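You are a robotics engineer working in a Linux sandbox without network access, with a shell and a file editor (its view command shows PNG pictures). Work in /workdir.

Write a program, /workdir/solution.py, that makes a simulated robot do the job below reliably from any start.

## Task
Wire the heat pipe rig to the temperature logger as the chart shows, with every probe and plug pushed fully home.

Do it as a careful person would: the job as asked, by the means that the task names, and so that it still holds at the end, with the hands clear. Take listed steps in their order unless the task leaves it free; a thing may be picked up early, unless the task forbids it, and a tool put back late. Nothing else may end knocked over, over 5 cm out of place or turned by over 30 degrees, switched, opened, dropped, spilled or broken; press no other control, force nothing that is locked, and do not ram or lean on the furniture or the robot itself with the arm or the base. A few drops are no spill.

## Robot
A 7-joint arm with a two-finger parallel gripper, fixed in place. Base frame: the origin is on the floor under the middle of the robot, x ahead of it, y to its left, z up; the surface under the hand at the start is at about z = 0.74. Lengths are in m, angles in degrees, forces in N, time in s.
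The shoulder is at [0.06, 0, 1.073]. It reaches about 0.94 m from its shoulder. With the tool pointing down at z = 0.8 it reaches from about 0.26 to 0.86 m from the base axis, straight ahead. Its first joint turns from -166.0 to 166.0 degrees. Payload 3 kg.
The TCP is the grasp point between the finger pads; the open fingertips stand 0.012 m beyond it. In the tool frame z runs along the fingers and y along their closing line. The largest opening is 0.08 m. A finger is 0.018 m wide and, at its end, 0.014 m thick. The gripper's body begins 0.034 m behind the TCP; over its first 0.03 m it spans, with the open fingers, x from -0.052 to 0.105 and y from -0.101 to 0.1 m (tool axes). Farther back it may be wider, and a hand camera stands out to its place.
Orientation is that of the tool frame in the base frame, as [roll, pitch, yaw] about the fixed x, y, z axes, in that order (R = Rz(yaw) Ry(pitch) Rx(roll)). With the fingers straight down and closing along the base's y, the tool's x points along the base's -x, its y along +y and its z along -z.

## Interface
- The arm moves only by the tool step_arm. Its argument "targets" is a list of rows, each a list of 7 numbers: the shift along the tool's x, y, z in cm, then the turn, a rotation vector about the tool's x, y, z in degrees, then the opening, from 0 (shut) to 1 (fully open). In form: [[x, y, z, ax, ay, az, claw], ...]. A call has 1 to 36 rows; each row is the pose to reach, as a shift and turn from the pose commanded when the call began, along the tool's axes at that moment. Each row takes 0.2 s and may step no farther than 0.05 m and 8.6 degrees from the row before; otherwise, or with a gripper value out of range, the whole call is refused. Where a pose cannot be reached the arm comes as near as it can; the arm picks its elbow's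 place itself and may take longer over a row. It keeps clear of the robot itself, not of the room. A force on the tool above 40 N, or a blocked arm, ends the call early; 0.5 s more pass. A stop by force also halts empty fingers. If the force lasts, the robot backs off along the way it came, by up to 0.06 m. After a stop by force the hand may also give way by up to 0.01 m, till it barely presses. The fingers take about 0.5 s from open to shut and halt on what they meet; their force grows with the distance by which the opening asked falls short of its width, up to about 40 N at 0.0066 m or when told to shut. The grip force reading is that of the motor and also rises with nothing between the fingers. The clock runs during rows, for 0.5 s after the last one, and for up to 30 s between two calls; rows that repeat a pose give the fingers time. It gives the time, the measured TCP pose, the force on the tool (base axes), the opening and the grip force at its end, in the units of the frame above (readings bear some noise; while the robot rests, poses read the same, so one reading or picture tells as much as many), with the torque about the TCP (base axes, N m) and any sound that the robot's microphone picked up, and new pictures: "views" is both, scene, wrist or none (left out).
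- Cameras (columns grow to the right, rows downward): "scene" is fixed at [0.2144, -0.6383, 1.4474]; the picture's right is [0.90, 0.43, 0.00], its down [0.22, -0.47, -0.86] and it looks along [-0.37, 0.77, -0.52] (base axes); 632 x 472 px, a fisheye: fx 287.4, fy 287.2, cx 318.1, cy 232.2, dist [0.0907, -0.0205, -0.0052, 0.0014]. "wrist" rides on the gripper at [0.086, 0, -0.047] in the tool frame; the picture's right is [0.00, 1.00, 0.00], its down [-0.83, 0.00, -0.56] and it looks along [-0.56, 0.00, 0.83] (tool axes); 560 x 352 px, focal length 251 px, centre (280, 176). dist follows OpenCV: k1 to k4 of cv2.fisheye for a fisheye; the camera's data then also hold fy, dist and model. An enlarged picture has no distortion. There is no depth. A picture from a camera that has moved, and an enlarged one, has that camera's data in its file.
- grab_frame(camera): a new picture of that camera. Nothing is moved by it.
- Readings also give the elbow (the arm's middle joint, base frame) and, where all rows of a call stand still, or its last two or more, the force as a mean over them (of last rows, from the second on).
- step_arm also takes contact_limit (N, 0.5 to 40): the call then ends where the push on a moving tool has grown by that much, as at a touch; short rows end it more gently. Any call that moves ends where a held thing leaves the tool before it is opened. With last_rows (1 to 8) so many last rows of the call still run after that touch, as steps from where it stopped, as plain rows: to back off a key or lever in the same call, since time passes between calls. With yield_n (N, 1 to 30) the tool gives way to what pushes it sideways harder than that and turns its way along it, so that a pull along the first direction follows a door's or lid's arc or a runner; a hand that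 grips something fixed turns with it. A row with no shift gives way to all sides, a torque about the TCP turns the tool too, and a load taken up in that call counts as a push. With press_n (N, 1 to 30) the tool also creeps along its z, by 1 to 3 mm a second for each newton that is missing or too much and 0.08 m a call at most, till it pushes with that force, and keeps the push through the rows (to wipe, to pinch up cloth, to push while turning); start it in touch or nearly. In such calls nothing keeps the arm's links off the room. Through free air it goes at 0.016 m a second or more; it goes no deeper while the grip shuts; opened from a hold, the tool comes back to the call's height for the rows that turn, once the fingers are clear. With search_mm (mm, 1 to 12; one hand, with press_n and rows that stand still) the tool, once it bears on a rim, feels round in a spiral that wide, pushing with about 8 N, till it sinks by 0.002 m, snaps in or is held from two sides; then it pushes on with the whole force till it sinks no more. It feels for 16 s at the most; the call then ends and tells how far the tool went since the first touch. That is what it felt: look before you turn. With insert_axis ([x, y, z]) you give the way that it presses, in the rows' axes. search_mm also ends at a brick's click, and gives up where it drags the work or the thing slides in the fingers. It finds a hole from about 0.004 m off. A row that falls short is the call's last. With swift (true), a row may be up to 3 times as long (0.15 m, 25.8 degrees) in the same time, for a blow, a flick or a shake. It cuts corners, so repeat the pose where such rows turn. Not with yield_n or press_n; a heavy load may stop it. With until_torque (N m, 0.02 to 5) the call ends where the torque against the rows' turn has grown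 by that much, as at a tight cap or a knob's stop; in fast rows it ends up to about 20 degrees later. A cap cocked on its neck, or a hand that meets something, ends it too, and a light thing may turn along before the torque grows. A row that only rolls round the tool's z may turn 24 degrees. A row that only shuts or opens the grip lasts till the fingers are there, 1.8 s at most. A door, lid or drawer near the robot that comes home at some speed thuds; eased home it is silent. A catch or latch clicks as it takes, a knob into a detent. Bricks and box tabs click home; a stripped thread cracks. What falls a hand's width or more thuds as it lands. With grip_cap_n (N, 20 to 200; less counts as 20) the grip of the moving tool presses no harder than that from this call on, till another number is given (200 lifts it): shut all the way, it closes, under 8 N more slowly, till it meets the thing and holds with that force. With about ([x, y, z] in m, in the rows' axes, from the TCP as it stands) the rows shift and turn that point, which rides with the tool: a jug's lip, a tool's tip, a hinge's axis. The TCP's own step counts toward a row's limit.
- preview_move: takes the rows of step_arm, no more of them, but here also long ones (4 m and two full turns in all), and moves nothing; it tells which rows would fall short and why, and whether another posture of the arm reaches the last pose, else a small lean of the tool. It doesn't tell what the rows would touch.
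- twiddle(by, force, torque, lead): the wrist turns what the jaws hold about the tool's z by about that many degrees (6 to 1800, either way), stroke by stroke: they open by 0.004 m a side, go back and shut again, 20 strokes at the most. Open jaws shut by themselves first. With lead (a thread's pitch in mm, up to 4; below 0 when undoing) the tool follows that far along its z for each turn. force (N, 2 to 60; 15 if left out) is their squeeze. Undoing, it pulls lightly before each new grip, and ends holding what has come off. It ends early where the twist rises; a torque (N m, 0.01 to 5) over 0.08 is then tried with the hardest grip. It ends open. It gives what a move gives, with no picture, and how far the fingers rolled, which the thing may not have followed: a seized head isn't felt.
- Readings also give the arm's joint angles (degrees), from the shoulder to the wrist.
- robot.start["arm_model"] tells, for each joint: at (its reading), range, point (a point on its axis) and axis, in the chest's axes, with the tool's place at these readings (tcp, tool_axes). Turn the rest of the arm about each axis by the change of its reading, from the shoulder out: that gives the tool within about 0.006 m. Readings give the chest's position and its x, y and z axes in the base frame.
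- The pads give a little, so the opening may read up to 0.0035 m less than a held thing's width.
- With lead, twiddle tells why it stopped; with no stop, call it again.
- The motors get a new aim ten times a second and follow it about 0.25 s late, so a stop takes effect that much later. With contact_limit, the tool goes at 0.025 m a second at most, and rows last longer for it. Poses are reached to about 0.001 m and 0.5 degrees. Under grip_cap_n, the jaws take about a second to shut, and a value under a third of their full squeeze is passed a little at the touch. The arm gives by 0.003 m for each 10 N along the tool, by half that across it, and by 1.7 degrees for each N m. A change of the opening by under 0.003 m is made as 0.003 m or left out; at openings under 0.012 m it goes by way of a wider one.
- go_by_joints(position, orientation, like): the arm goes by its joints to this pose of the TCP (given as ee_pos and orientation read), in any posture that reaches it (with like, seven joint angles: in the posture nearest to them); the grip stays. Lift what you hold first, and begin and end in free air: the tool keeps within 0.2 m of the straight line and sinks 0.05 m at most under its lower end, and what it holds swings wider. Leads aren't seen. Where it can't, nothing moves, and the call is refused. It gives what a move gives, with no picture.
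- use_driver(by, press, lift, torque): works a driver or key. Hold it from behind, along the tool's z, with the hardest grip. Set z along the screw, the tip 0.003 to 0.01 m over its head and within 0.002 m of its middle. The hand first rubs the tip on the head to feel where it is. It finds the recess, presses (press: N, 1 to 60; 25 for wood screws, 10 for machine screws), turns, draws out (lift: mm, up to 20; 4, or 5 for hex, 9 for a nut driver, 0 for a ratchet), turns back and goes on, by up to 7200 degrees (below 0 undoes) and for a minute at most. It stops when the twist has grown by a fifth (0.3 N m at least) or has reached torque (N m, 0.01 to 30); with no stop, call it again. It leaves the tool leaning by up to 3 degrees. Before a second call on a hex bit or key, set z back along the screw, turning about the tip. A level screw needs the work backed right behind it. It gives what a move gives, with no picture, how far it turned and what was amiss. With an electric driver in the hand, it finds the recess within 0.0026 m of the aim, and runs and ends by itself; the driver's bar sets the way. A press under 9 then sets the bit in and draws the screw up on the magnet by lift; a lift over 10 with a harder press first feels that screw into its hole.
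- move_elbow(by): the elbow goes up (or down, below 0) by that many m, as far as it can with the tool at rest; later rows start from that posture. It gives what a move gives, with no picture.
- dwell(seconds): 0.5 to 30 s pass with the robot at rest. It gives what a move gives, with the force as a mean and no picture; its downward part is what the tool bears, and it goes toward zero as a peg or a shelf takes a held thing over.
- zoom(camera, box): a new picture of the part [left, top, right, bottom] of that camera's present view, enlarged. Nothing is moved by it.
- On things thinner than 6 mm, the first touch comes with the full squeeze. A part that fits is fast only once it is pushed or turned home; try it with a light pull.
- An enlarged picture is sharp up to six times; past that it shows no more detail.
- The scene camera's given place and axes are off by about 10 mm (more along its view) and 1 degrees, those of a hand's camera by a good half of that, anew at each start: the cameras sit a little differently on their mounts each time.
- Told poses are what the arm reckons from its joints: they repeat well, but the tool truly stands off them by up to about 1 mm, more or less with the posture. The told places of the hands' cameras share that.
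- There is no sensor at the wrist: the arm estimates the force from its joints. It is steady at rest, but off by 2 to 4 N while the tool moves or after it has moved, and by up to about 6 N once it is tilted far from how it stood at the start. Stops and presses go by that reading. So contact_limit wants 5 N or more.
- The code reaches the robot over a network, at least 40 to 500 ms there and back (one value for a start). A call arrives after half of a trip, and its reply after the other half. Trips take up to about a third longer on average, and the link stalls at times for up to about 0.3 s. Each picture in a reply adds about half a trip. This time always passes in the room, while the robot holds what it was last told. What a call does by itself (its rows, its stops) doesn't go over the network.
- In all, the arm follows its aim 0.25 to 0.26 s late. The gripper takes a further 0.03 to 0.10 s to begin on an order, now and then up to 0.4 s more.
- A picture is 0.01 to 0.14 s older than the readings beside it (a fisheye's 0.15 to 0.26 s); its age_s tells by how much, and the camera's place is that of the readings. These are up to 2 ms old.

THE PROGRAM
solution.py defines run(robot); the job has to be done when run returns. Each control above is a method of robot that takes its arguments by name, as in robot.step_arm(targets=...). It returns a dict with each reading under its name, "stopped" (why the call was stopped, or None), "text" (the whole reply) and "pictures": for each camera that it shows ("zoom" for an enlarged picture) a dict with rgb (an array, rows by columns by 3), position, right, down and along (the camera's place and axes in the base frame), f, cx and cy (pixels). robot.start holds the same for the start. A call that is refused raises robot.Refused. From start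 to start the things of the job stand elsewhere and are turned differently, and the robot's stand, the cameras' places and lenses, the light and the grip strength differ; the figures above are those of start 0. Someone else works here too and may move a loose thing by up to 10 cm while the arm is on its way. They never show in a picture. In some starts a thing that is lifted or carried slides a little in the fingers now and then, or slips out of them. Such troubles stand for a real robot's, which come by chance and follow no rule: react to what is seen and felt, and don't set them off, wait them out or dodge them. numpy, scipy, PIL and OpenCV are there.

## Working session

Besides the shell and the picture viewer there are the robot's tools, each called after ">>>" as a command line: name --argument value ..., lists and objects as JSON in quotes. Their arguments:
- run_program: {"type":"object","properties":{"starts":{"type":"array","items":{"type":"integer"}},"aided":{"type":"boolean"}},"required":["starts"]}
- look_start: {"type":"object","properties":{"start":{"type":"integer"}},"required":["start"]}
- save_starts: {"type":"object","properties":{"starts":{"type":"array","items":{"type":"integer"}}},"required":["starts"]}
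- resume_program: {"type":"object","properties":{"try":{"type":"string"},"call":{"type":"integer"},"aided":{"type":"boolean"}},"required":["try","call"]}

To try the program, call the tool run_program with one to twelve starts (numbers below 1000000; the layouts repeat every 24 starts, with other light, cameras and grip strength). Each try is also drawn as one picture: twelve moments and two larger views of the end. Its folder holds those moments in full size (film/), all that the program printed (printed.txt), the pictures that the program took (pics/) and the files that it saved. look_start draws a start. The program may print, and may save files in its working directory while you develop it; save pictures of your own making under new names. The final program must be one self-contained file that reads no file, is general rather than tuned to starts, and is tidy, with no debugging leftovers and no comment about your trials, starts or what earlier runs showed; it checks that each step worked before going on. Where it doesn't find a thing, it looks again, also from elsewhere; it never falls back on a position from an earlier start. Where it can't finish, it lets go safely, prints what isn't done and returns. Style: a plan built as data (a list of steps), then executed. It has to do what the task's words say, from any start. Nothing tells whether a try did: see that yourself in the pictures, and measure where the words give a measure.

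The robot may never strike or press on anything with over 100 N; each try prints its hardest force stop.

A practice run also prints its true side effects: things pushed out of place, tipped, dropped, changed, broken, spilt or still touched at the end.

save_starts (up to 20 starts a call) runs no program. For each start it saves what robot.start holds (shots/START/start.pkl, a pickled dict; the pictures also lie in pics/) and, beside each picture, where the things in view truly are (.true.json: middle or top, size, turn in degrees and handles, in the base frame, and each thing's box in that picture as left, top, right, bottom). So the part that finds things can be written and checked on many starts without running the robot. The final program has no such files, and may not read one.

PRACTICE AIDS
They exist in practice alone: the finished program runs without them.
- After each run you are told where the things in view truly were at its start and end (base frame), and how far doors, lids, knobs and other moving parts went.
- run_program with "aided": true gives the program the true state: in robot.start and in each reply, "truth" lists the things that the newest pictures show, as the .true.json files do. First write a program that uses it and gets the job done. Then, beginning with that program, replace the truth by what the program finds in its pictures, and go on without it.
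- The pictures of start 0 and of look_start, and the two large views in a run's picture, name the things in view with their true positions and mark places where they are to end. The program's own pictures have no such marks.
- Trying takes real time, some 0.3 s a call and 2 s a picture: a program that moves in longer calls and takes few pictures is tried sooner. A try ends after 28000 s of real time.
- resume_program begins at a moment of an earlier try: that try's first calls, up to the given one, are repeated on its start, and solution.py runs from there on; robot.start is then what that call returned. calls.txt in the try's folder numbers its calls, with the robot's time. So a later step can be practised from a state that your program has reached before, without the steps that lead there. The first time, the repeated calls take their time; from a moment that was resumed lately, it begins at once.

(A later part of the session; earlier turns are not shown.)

View /workdir/v/scene0.png

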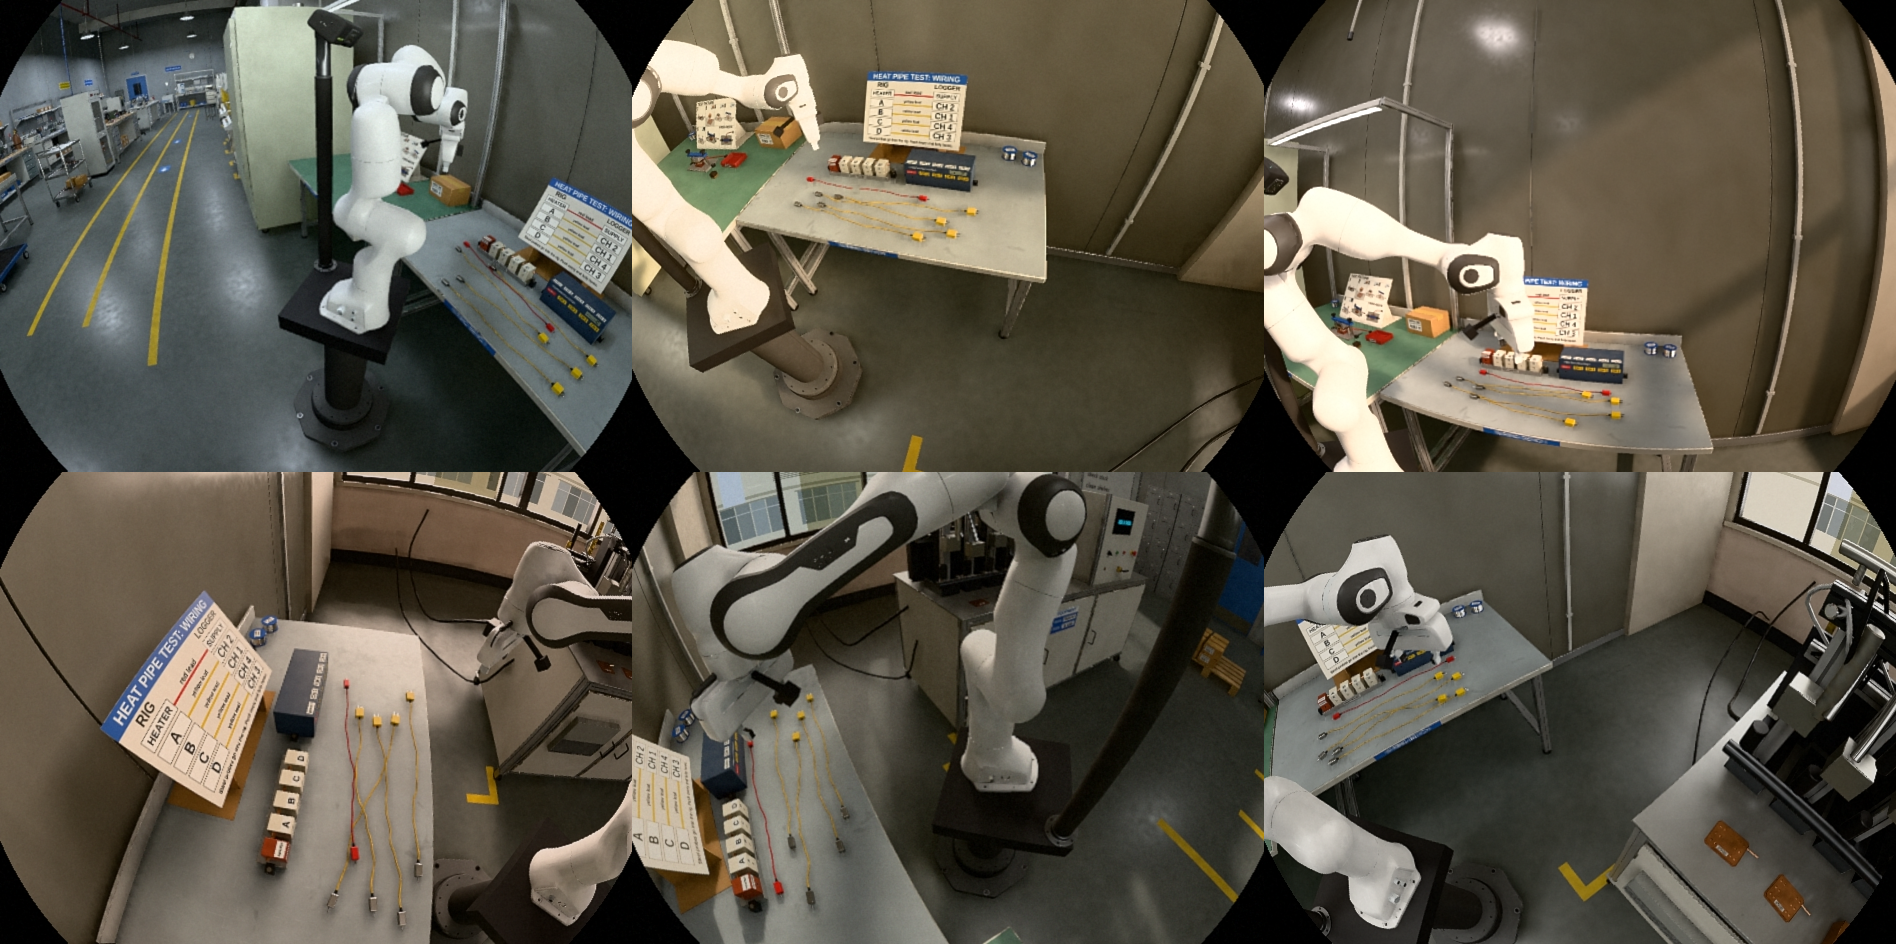

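View /workdir/v/wrist0.png

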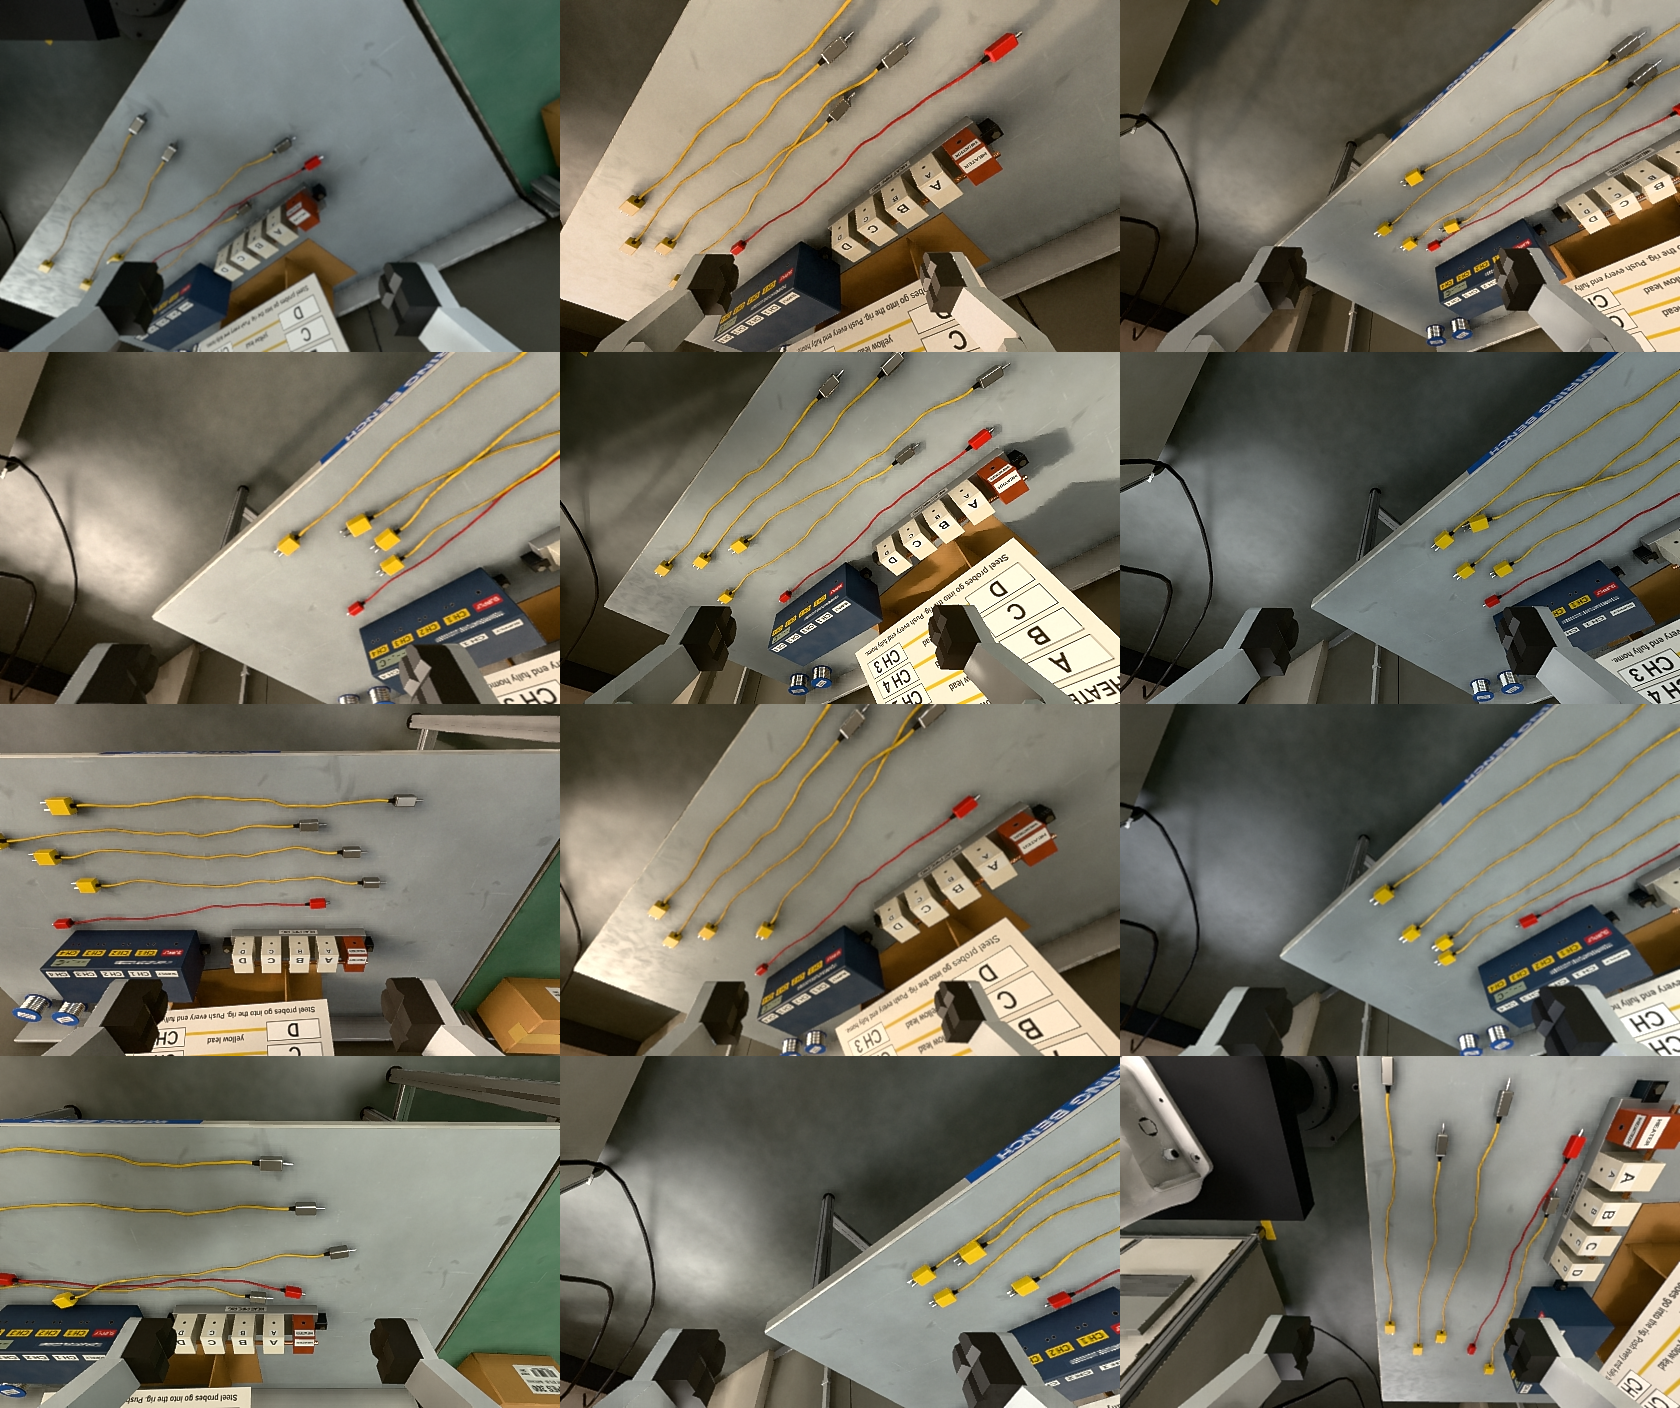

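View /workdir/v/a.png

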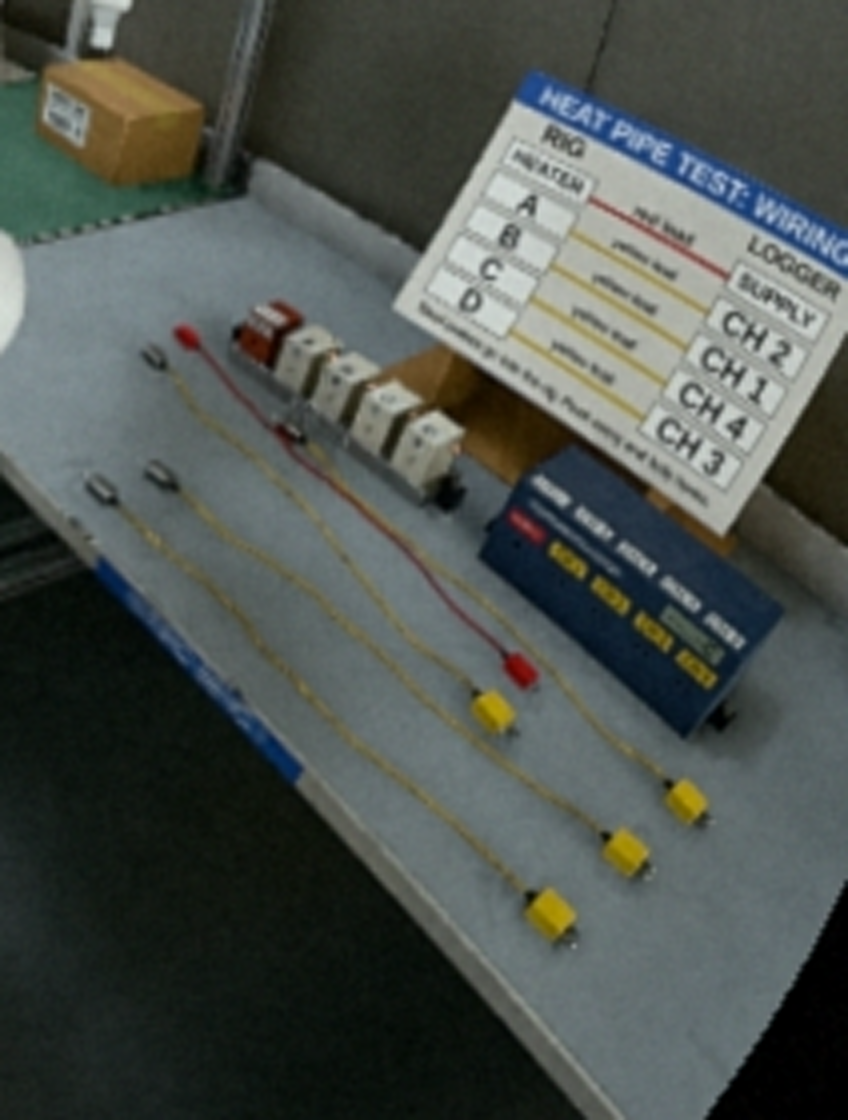

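View /workdir/v/scene1.png

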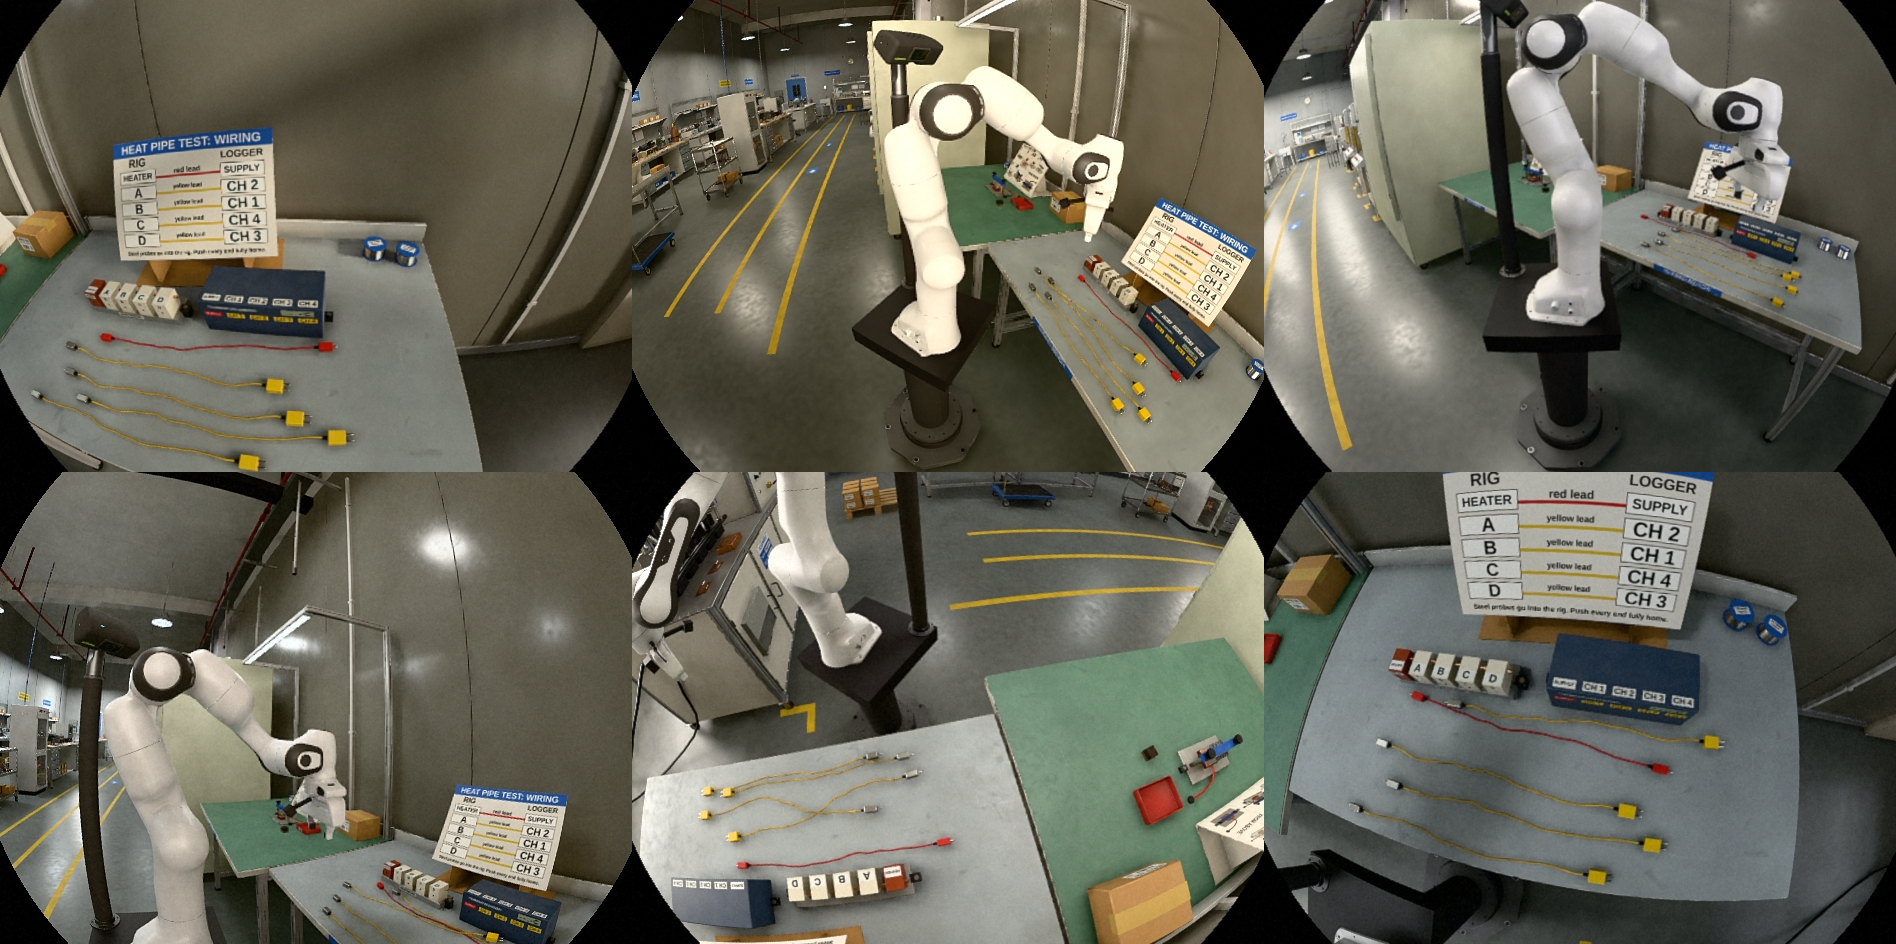

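View /workdir/v/scene2.png

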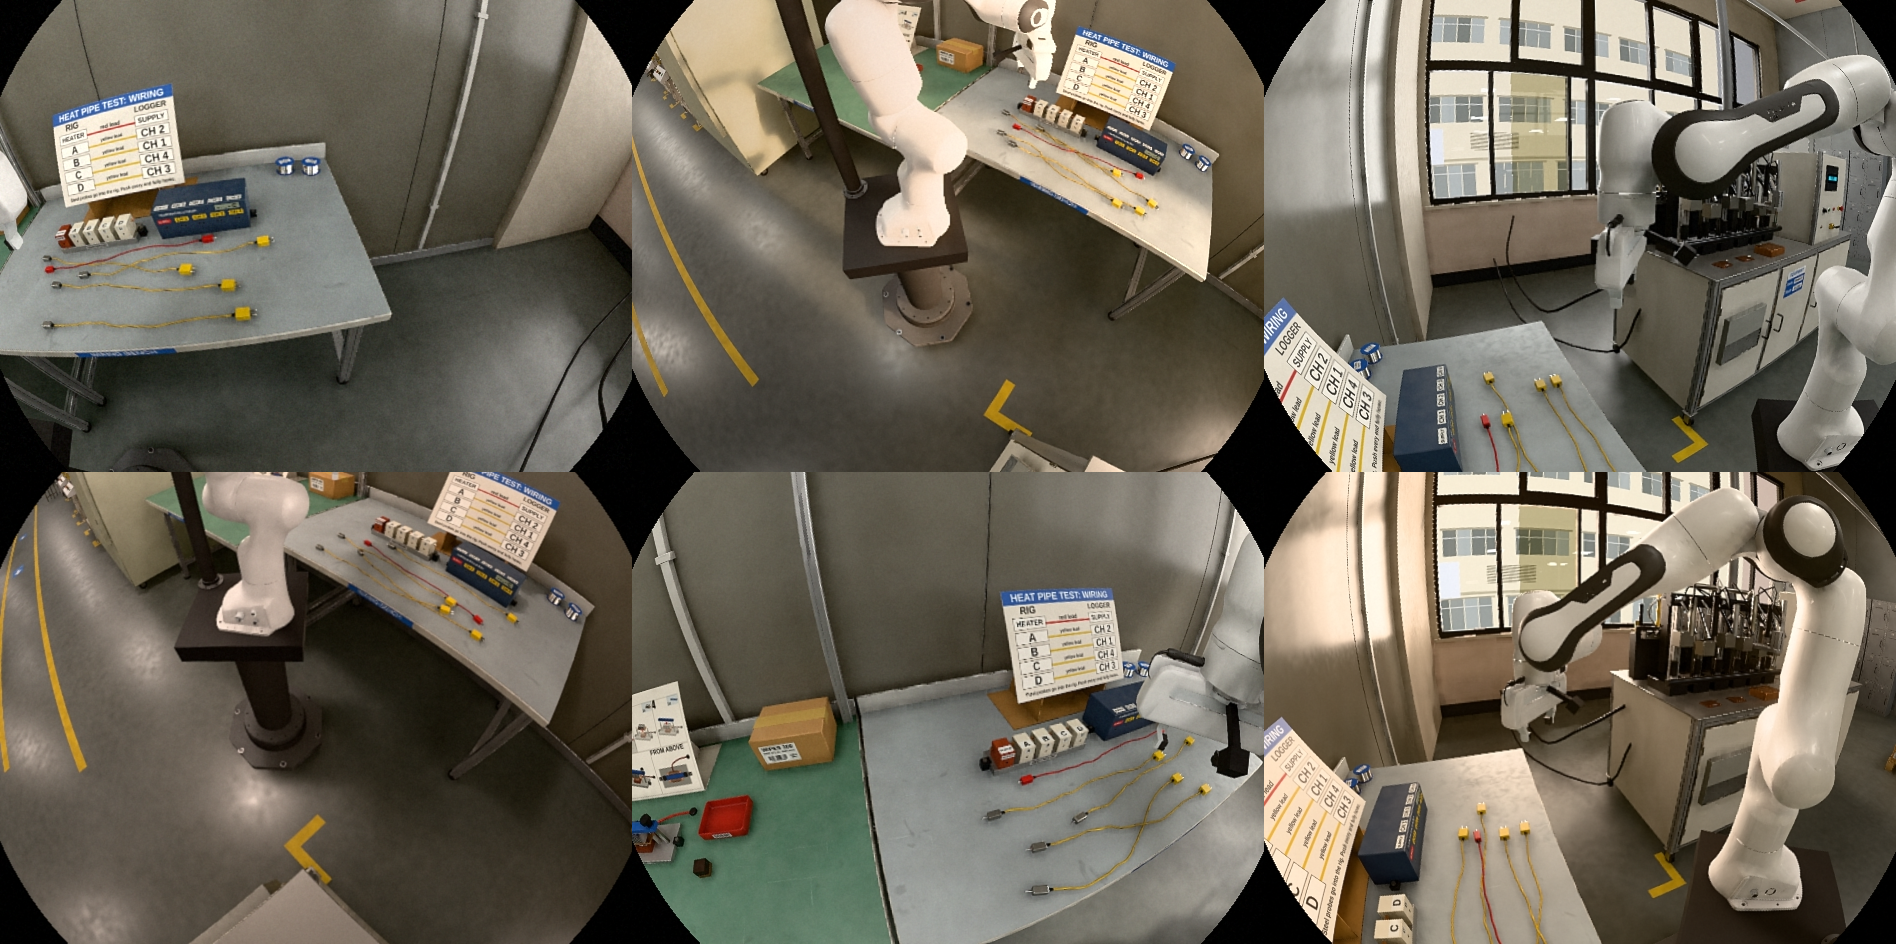

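View /workdir/v/scene3.png

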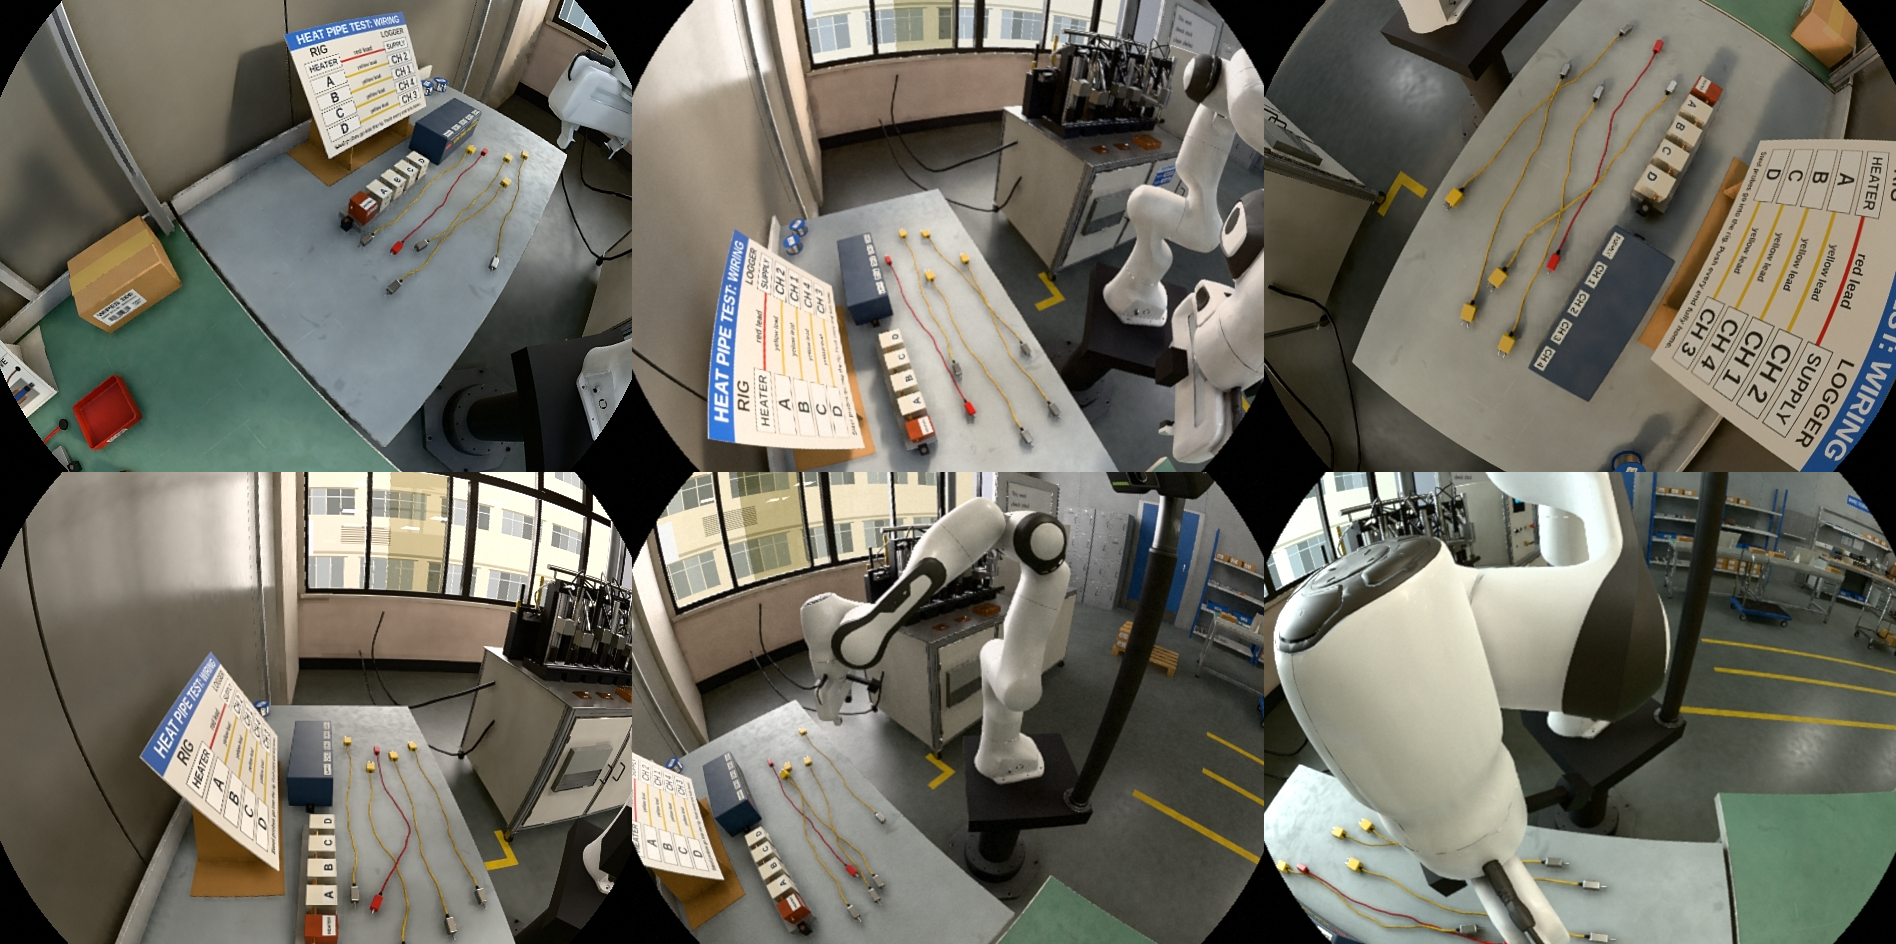

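View /workdir/v/wrist1.png

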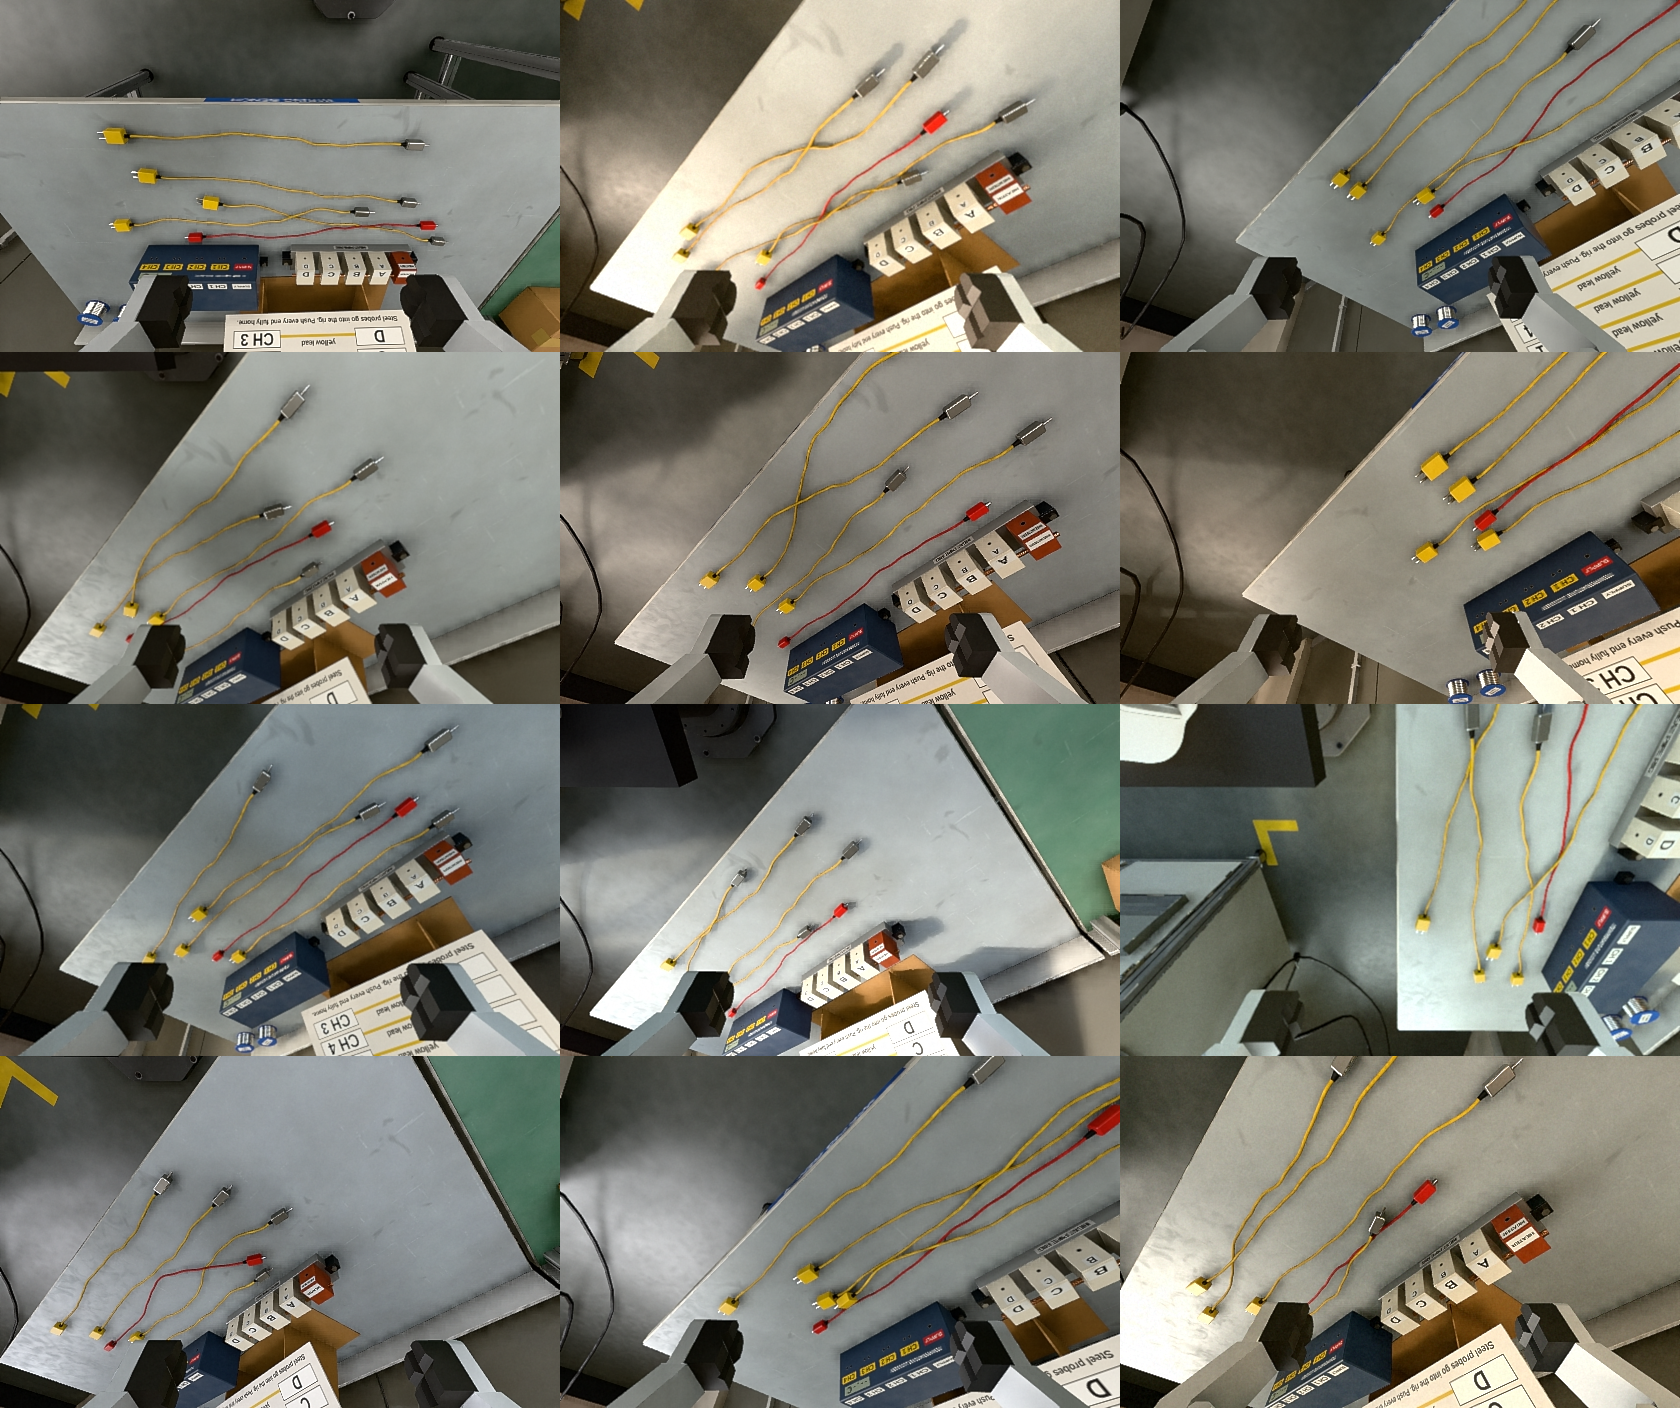

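```bash
cd /workdir; python3 -c "
import pickle, json, numpy as np
for i in range(24):
    d=pickle.load(open(f'shots/{i}/start.pkl','rb'))
    T={}
    for c in ('scene','wrist'):
        for t in json.load(open(f'shots/{i}/pics/000_{c}.true.json'))['things']:
            T[(t['name'],tuple(t['centre']))]=t
    print(i,d['ee_pos'],d['orientation'],d['chest position'],d['joint angles'], d['pictures']['wrist']['f'], d['pictures']['wrist']['rgb'].shape)
    print('   ',' '.join('%s(%.3f,%.3f,%.3f;%d)'%(k[0][:3],*k[1],t['yaw']) for k,t in T.items() if 'lead' not in k[0]))
"
```

```text
0 [0.2042, 0.4786, 1.1108] [180.0, 0.0, 180.0] [0.0001, 0.0003, 1.073] [72.8, -9.8, 0.5, 123.8, 0.1, 66.0, 73.2] 250.9 (352, 560, 3)
    red(0.364,0.544,0.748;37) red(0.679,0.131,0.748;-143) ste(0.475,0.410,0.748;43) yel(0.824,0.019,0.748;-138) ste(0.327,0.490,0.748;37) yel(0.645,0.074,0.748;-143) ste(0.340,0.283,0.748;52) yel(0.751,-0.043,0.748;-128) ste(0.287,0.241,0.748;48) yel(0.673,-0.113,0.748;-132)
1 [0.4475, 0.2758, 1.0199] [180.0, 0.1, -179.9] [0.0002, 0.0, 1.073] [35.3, -8.7, 0.1, 136.6, 0.0, 52.0, 35.4] 250.9 (352, 560, 3)
    red(0.395,0.473,0.748;42) red(0.743,0.087,0.748;-138) ste(0.467,0.284,0.748;48) yel(0.854,-0.069,0.748;-132) ste(0.402,0.349,0.748;40) yel(0.739,-0.052,0.748;-140) ste(0.397,0.278,0.748;40) yel(0.739,-0.118,0.748;-137) ste(0.311,0.341,0.748;39) yel(0.637,-0.069,0.748;-141)
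2 [0.4607, -0.0333, 1.0997] [-180.0, 0.0, 180.0] [-0.0, 0.0001, 1.073] [-2.7, -26.9, -1.9, 141.6, -0.9, 65.3, -4.0] 250.9 (352, 560, 3)
    red(0.509,0.438,0.748;42) red(0.856,0.051,0.748;-138) ste(0.459,0.339,0.748;54) yel(0.850,-0.009,0.748;-134) ste(0.403,0.435,0.748;48) yel(0.790,0.084,0.748;-148) ste(0.422,0.293,0.748;48) yel(0.801,-0.068,0.748;-134) ste(0.347,0.417,0.748;36) yel(0.656,-0.006,0.748;-144)
3 [0.5423, -0.1063, 1.0374] [-180.0, 0.0, 180.0] [-0.0002, -0.0001, 1.073] [25.5, -8.7, -37.1, 131.8, -6.3, 55.3, -7.7] 250.9 (352, 560, 3)
    red(0.456,0.351,0.748;59) red(0.874,0.042,0.748;-126) ste(0.341,0.391,0.748;55) yel(0.760,0.083,0.748;-131) ste(0.276,0.363,0.748;55) yel(0.705,0.062,0.748;-128) ste(0.401,0.455,0.748;33) yel(0.677,0.012,0.748;-142) ste(0.332,0.263,0.748;47) yel(0.715,-0.095,0.748;-133)
4 [0.4433, 0.2625, 1.112] [180.0, 0.0, -180.0] [-0.0, -0.0, 1.0732] [32.9, -16.0, 1.3, 130.0, 0.4, 66.1, 34.0] 250.9 (352, 560, 3)
    red(0.466,0.493,0.748;46) red(0.840,0.132,0.748;-134) ste(0.490,0.377,0.748;42) yel(0.840,-0.013,0.748;-138) ste(0.378,0.483,0.748;35) yel(0.681,0.055,0.748;-145) ste(0.361,0.341,0.748;44) yel(0.724,-0.037,0.748;-136) ste(0.388,0.254,0.748;43) yel(0.746,-0.129,0.748;-137)
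5 [0.4745, -0.0624, 1.0812] [-180.0, 0.1, 179.9] [0.0001, -0.0002, 1.073] [-6.8, -22.9, -1.6, 141.0, -0.7, 61.8, -7.9] 250.9 (352, 560, 3)
    red(0.491,0.526,0.748;44) red(0.851,0.152,0.748;-136) ste(0.391,0.532,0.748;44) yel(0.752,0.152,0.748;-136) ste(0.315,0.464,0.748;66) yel(0.639,0.081,0.748;-156) ste(0.348,0.403,0.748;51) yel(0.756,0.075,0.748;-130) ste(0.307,0.394,0.748;45) yel(0.678,0.023,0.748;-130)
6 [0.4674, -0.0437, 1.0867] [180.0, 0.0, 180.0] [0.0001, 0.0001, 1.0729] [-4.1, -24.9, -1.8, 141.8, -0.9, 63.0, -5.4] 250.9 (352, 560, 3)
    red(0.691,0.030,0.748;5) red(0.740,-0.487,0.748;-175) ste(0.643,0.126,0.748;0) yel(0.645,-0.398,0.748;-180) ste(0.580,0.081,0.748;1) yel(0.586,-0.443,0.748;-179) ste(0.532,0.006,0.748;3) yel(0.556,-0.517,0.748;-177) ste(0.494,0.148,0.748;0) yel(0.499,-0.376,0.748;-179)
7 [0.3982, 0.3346, 1.0581] [-180.0, 0.1, -179.8] [0.0001, 0.0001, 1.0731] [44.0, -11.5, 0.7, 133.5, 0.1, 57.9, 44.4] 250.9 (352, 560, 3)
    red(0.419,0.519,0.748;47) red(0.799,0.165,0.748;-133) yel(0.674,0.191,0.748;-124) ste(0.305,0.445,0.748;43) yel(0.677,0.076,0.748;-135) ste(0.317,0.352,0.748;47) yel(0.702,-0.003,0.748;-133) ste(0.249,0.370,0.748;45) yel(0.621,0.001,0.748;-135)
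8 [0.4755, -0.0391, 1.0696] [180.0, 0.0, -180.0] [-0.0001, 0.0001, 1.0729] [-3.8, -22.5, -1.5, 142.4, -0.6, 60.1, -4.9] 250.9 (352, 560, 3)
    red(0.733,0.204,0.748;-143) yel(0.794,0.046,0.748;-133) yel(0.842,0.057,0.748;-137) yel(0.767,-0.021,0.748;-133) yel(0.670,-0.073,0.748;-138)
9 [0.4508, 0.0573, 1.018] [-179.8, 0.0, -179.9] [0.0001, -0.0001, 1.0732] [8.0, -22.8, 0.4, 150.8, 0.0, 52.1, 8.3] 250.9 (352, 560, 3)
    red(0.720,0.085,0.748;-14) red(0.688,-0.430,0.748;171) ste(0.734,0.022,0.748;-7) yel(0.704,-0.501,0.748;170) ste(0.623,0.159,0.748;12) yel(0.744,-0.350,0.748;-160) ste(0.542,0.100,0.748;1) yel(0.550,-0.424,0.748;-179) ste(0.475,0.050,0.748;-1) yel(0.464,-0.473,0.748;179)
10 [0.4609, -0.1511, 1.0109] [-180.0, 0.0, -180.0] [0.0002, -0.0001, 1.073] [3.8, -17.5, -24.2, 145.5, -9.2, 50.9, -13.6] 250.9 (352, 560, 3)
    red(0.364,0.604,0.748;44) red(0.726,0.232,0.748;-136) ste(0.267,0.450,0.748;50) yel(0.694,0.156,0.748;-130) ste(0.240,0.405,0.748;47) yel(0.624,0.047,0.748;-132) ste(0.395,0.419,0.748;43) yel(0.724,0.030,0.748;-136) ste(0.284,0.336,0.748;48) yel(0.672,-0.017,0.748;-132)
11 [0.0189, 0.3914, 1.0689] [180.0, 0.0, 180.0] [-0.0, -0.0001, 1.073] [65.5, -30.6, 28.3, 145.8, 15.7, 62.6, 82.9] 250.9 (352, 560, 3)
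    red(0.029,0.637,0.748;83) red(0.544,0.574,0.748;-97) ste(0.120,0.636,0.748;90) yel(0.644,0.639,0.748;-90) ste(-0.029,0.522,0.748;86) yel(0.494,0.489,0.748;-94) ste(0.025,0.445,0.748;89) yel(0.548,0.434,0.748;-91) ste(-0.065,0.369,0.748;89) yel(0.459,0.364,0.748;-91)
12 [0.2892, -0.2702, 1.1042] [-180.0, 0.0, 180.0] [-0.0, 0.0002, 1.073] [-33.2, -37.6, -14.3, 147.8, -9.3, 69.2, -41.3] 250.9 (352, 560, 3)
    red(0.597,0.054,0.748;1) red(0.633,-0.462,0.748;-177) ste(0.647,0.096,0.748;-8) yel(0.533,-0.415,0.748;169) ste(0.557,-0.097,0.748;-1) yel(0.596,-0.615,0.748;-177) ste(0.532,-0.005,0.748;-7) yel(0.467,-0.525,0.748;173) ste(0.400,-0.033,0.748;-2) yel(0.385,-0.557,0.748;178)
13 [0.4101, 0.2592, 1.0459] [179.9, 0.0, -179.9] [-0.0001, -0.0, 1.0729] [35.9, -17.6, 0.6, 141.6, 0.3, 55.9, 36.2] 250.9 (352, 560, 3)
    red(0.470,0.386,0.748;48) red(0.873,0.064,0.748;-127) ste(0.453,0.492,0.748;38) yel(0.777,0.088,0.748;-126) ste(0.566,0.370,0.748;28) yel(0.849,-0.068,0.748;-147) ste(0.417,0.289,0.748;43) yel(0.775,-0.091,0.748;-137) ste(0.392,0.360,0.748;53) yel(0.699,-0.046,0.748;-141)
14 [0.4955, 0.0569, 1.1023] [180.0, -0.1, -180.0] [-0.0, -0.0, 1.0728] [6.5, -20.1, 0.8, 135.3, 0.4, 64.9, 7.2] 250.9 (352, 560, 3)
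    red(0.777,0.139,0.748;-130) yel(0.734,0.112,0.750;-138) ste(0.443,0.321,0.748;53) yel(0.864,0.008,0.748;-127) ste(0.339,0.331,0.748;47) yel(0.721,-0.027,0.748;-133) ste(0.313,0.304,0.748;46) yel(0.691,-0.059,0.748;-134)
15 [0.243, 0.3581, 1.0384] [180.0, 0.2, -179.8] [0.0, -0.0001, 1.0729] [61.7, -23.3, 1.2, 148.0, 0.4, 55.2, 62.4] 250.9 (352, 560, 3)
    red(0.385,0.425,0.748;36) red(0.695,0.009,0.748;-151) ste(0.476,0.415,0.748;44) yel(0.841,0.039,0.748;-136) ste(0.282,0.480,0.748;41) yel(0.624,0.084,0.748;-139) ste(0.197,0.375,0.748;47) yel(0.592,0.040,0.748;-113) ste(0.351,0.350,0.748;19) yel(0.665,-0.062,0.748;-131)
16 [0.3817, 0.3001, 1.0543] [-180.0, 0.0, 180.0] [0.0001, 0.0, 1.0731] [42.9, -17.4, 0.1, 140.1, 0.0, 57.3, 43.0] 250.9 (352, 560, 3)
    red(0.500,0.524,0.748;45) red(0.870,0.159,0.748;-135) ste(0.374,0.561,0.748;43) yel(0.735,0.181,0.748;-137) ste(0.443,0.384,0.748;52) yel(0.854,0.059,0.748;-128) ste(0.257,0.422,0.748;26) yel(0.664,0.129,0.748;-137) ste(0.341,0.451,0.748;37) yel(0.655,0.037,0.748;-139)
17 [0.5557, 0.001, 1.021] [180.0, 0.0, -179.9] [-0.0001, -0.0002, 1.0732] [-0.5, -5.4, 0.6, 132.7, 0.1, 52.7, -0.1] 250.9 (352, 560, 3)
    red(0.671,0.137,0.748;-130) yel(0.710,0.148,0.748;-141) ste(0.383,0.436,0.748;42) yel(0.736,0.049,0.748;-138) ste(0.214,0.424,0.748;47) yel(0.620,0.093,0.748;-137) ste(0.269,0.464,0.748;37) yel(0.585,0.051,0.748;-139)
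18 [0.3441, 0.2787, 1.1154] [-180.0, 0.0, 179.9] [0.0002, -0.0, 1.0732] [47.1, -28.3, -2.4, 140.4, -1.2, 67.9, 45.6] 250.9 (352, 560, 3)
    red(0.403,0.484,0.748;46) red(0.780,0.126,0.748;-134) ste(0.422,0.555,0.748;44) yel(0.784,0.176,0.748;-136) ste(0.305,0.504,0.748;40) yel(0.641,0.103,0.748;-140) ste(0.409,0.428,0.748;32) yel(0.761,0.040,0.748;-135) ste(0.361,0.250,0.748;55) yel(0.792,-0.048,0.748;-125)
19 [0.1505, 0.4646, 1.0986] [180.0, 0.0, -179.9] [0.0001, -0.0, 1.0732] [78.8, -14.0, 0.1, 130.0, 0.0, 63.9, 78.9] 250.9 (352, 560, 3)
    red(0.409,0.470,0.748;52) red(0.817,0.147,0.748;-128) ste(0.266,0.488,0.748;50) yel(0.665,0.148,0.748;-130) ste(0.472,0.392,0.748;44) yel(0.838,0.016,0.748;-136) ste(0.221,0.407,0.748;50) yel(0.592,0.039,0.748;-140) ste(0.328,0.276,0.748;48) yel(0.763,-0.017,0.748;-125)
20 [0.1545, 0.3428, 1.07] [180.0, 0.0, -180.0] [0.0002, 0.0001, 1.073] [73.6, -34.6, 0.9, 151.9, 0.6, 62.7, 74.1] 250.9 (352, 560, 3)
    red(-0.093,0.556,0.748;96) red(0.422,0.609,0.748;-84) ste(-0.010,0.628,0.748;89) yel(0.502,0.536,0.748;-97) ste(0.088,0.507,0.748;99) yel(0.599,0.613,0.748;-84) ste(0.075,0.420,0.748;101) yel(0.589,0.522,0.748;-79) ste(-0.096,0.474,0.748;80) yel(0.420,0.380,0.748;-100)
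21 [0.2549, 0.4613, 1.0933] [180.0, 0.0, -180.0] [0.0001, -0.0002, 1.0731] [66.6, -8.9, 0.5, 125.4, 0.1, 63.5, 67.0] 250.9 (352, 560, 3)
    red(0.494,0.408,0.748;17) red(0.790,0.014,0.748;-139) ste(0.393,0.458,0.748;37) yel(0.754,0.094,0.748;-143) ste(0.534,0.424,0.748;43) yel(0.891,0.040,0.748;-137) ste(0.355,0.360,0.748;47) yel(0.736,0.000,0.748;-133) ste(0.333,0.267,0.748;47) yel(0.719,-0.088,0.748;-133)
22 [0.4807, 0.0657, 1.0145] [180.0, 0.1, 179.9] [-0.0, 0.0, 1.073] [8.6, -16.8, 0.3, 145.9, 0.1, 50.9, 8.9] 250.9 (352, 560, 3)
    red(0.453,0.369,0.748;53) red(0.840,0.022,0.748;-135) ste(0.428,0.472,0.748;44) yel(0.757,0.073,0.752;-130) ste(0.381,0.394,0.748;41) yel(0.762,0.036,0.748;-145) ste(0.386,0.428,0.748;38) yel(0.696,0.006,0.748;-144) ste(0.401,0.214,0.748;46) yel(0.779,-0.148,0.748;-134)
23 [0.4144, 0.3762, 1.0093] [180.0, 0.0, 180.0] [-0.0001, -0.0, 1.073] [46.3, -1.0, 0.4, 129.5, 0.0, 51.5, 46.7] 250.9 (352, 560, 3)
    red(0.480,0.403,0.748;49) red(0.862,0.051,0.750;-132) ste(0.349,0.476,0.748;44) yel(0.715,0.100,0.748;-136) ste(0.527,0.338,0.748;65) yel(0.933,0.016,0.748;-128) ste(0.300,0.393,0.748;46) yel(0.663,0.016,0.748;-148) ste(0.329,0.315,0.748;51) yel(0.743,-0.002,0.748;-134)
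```

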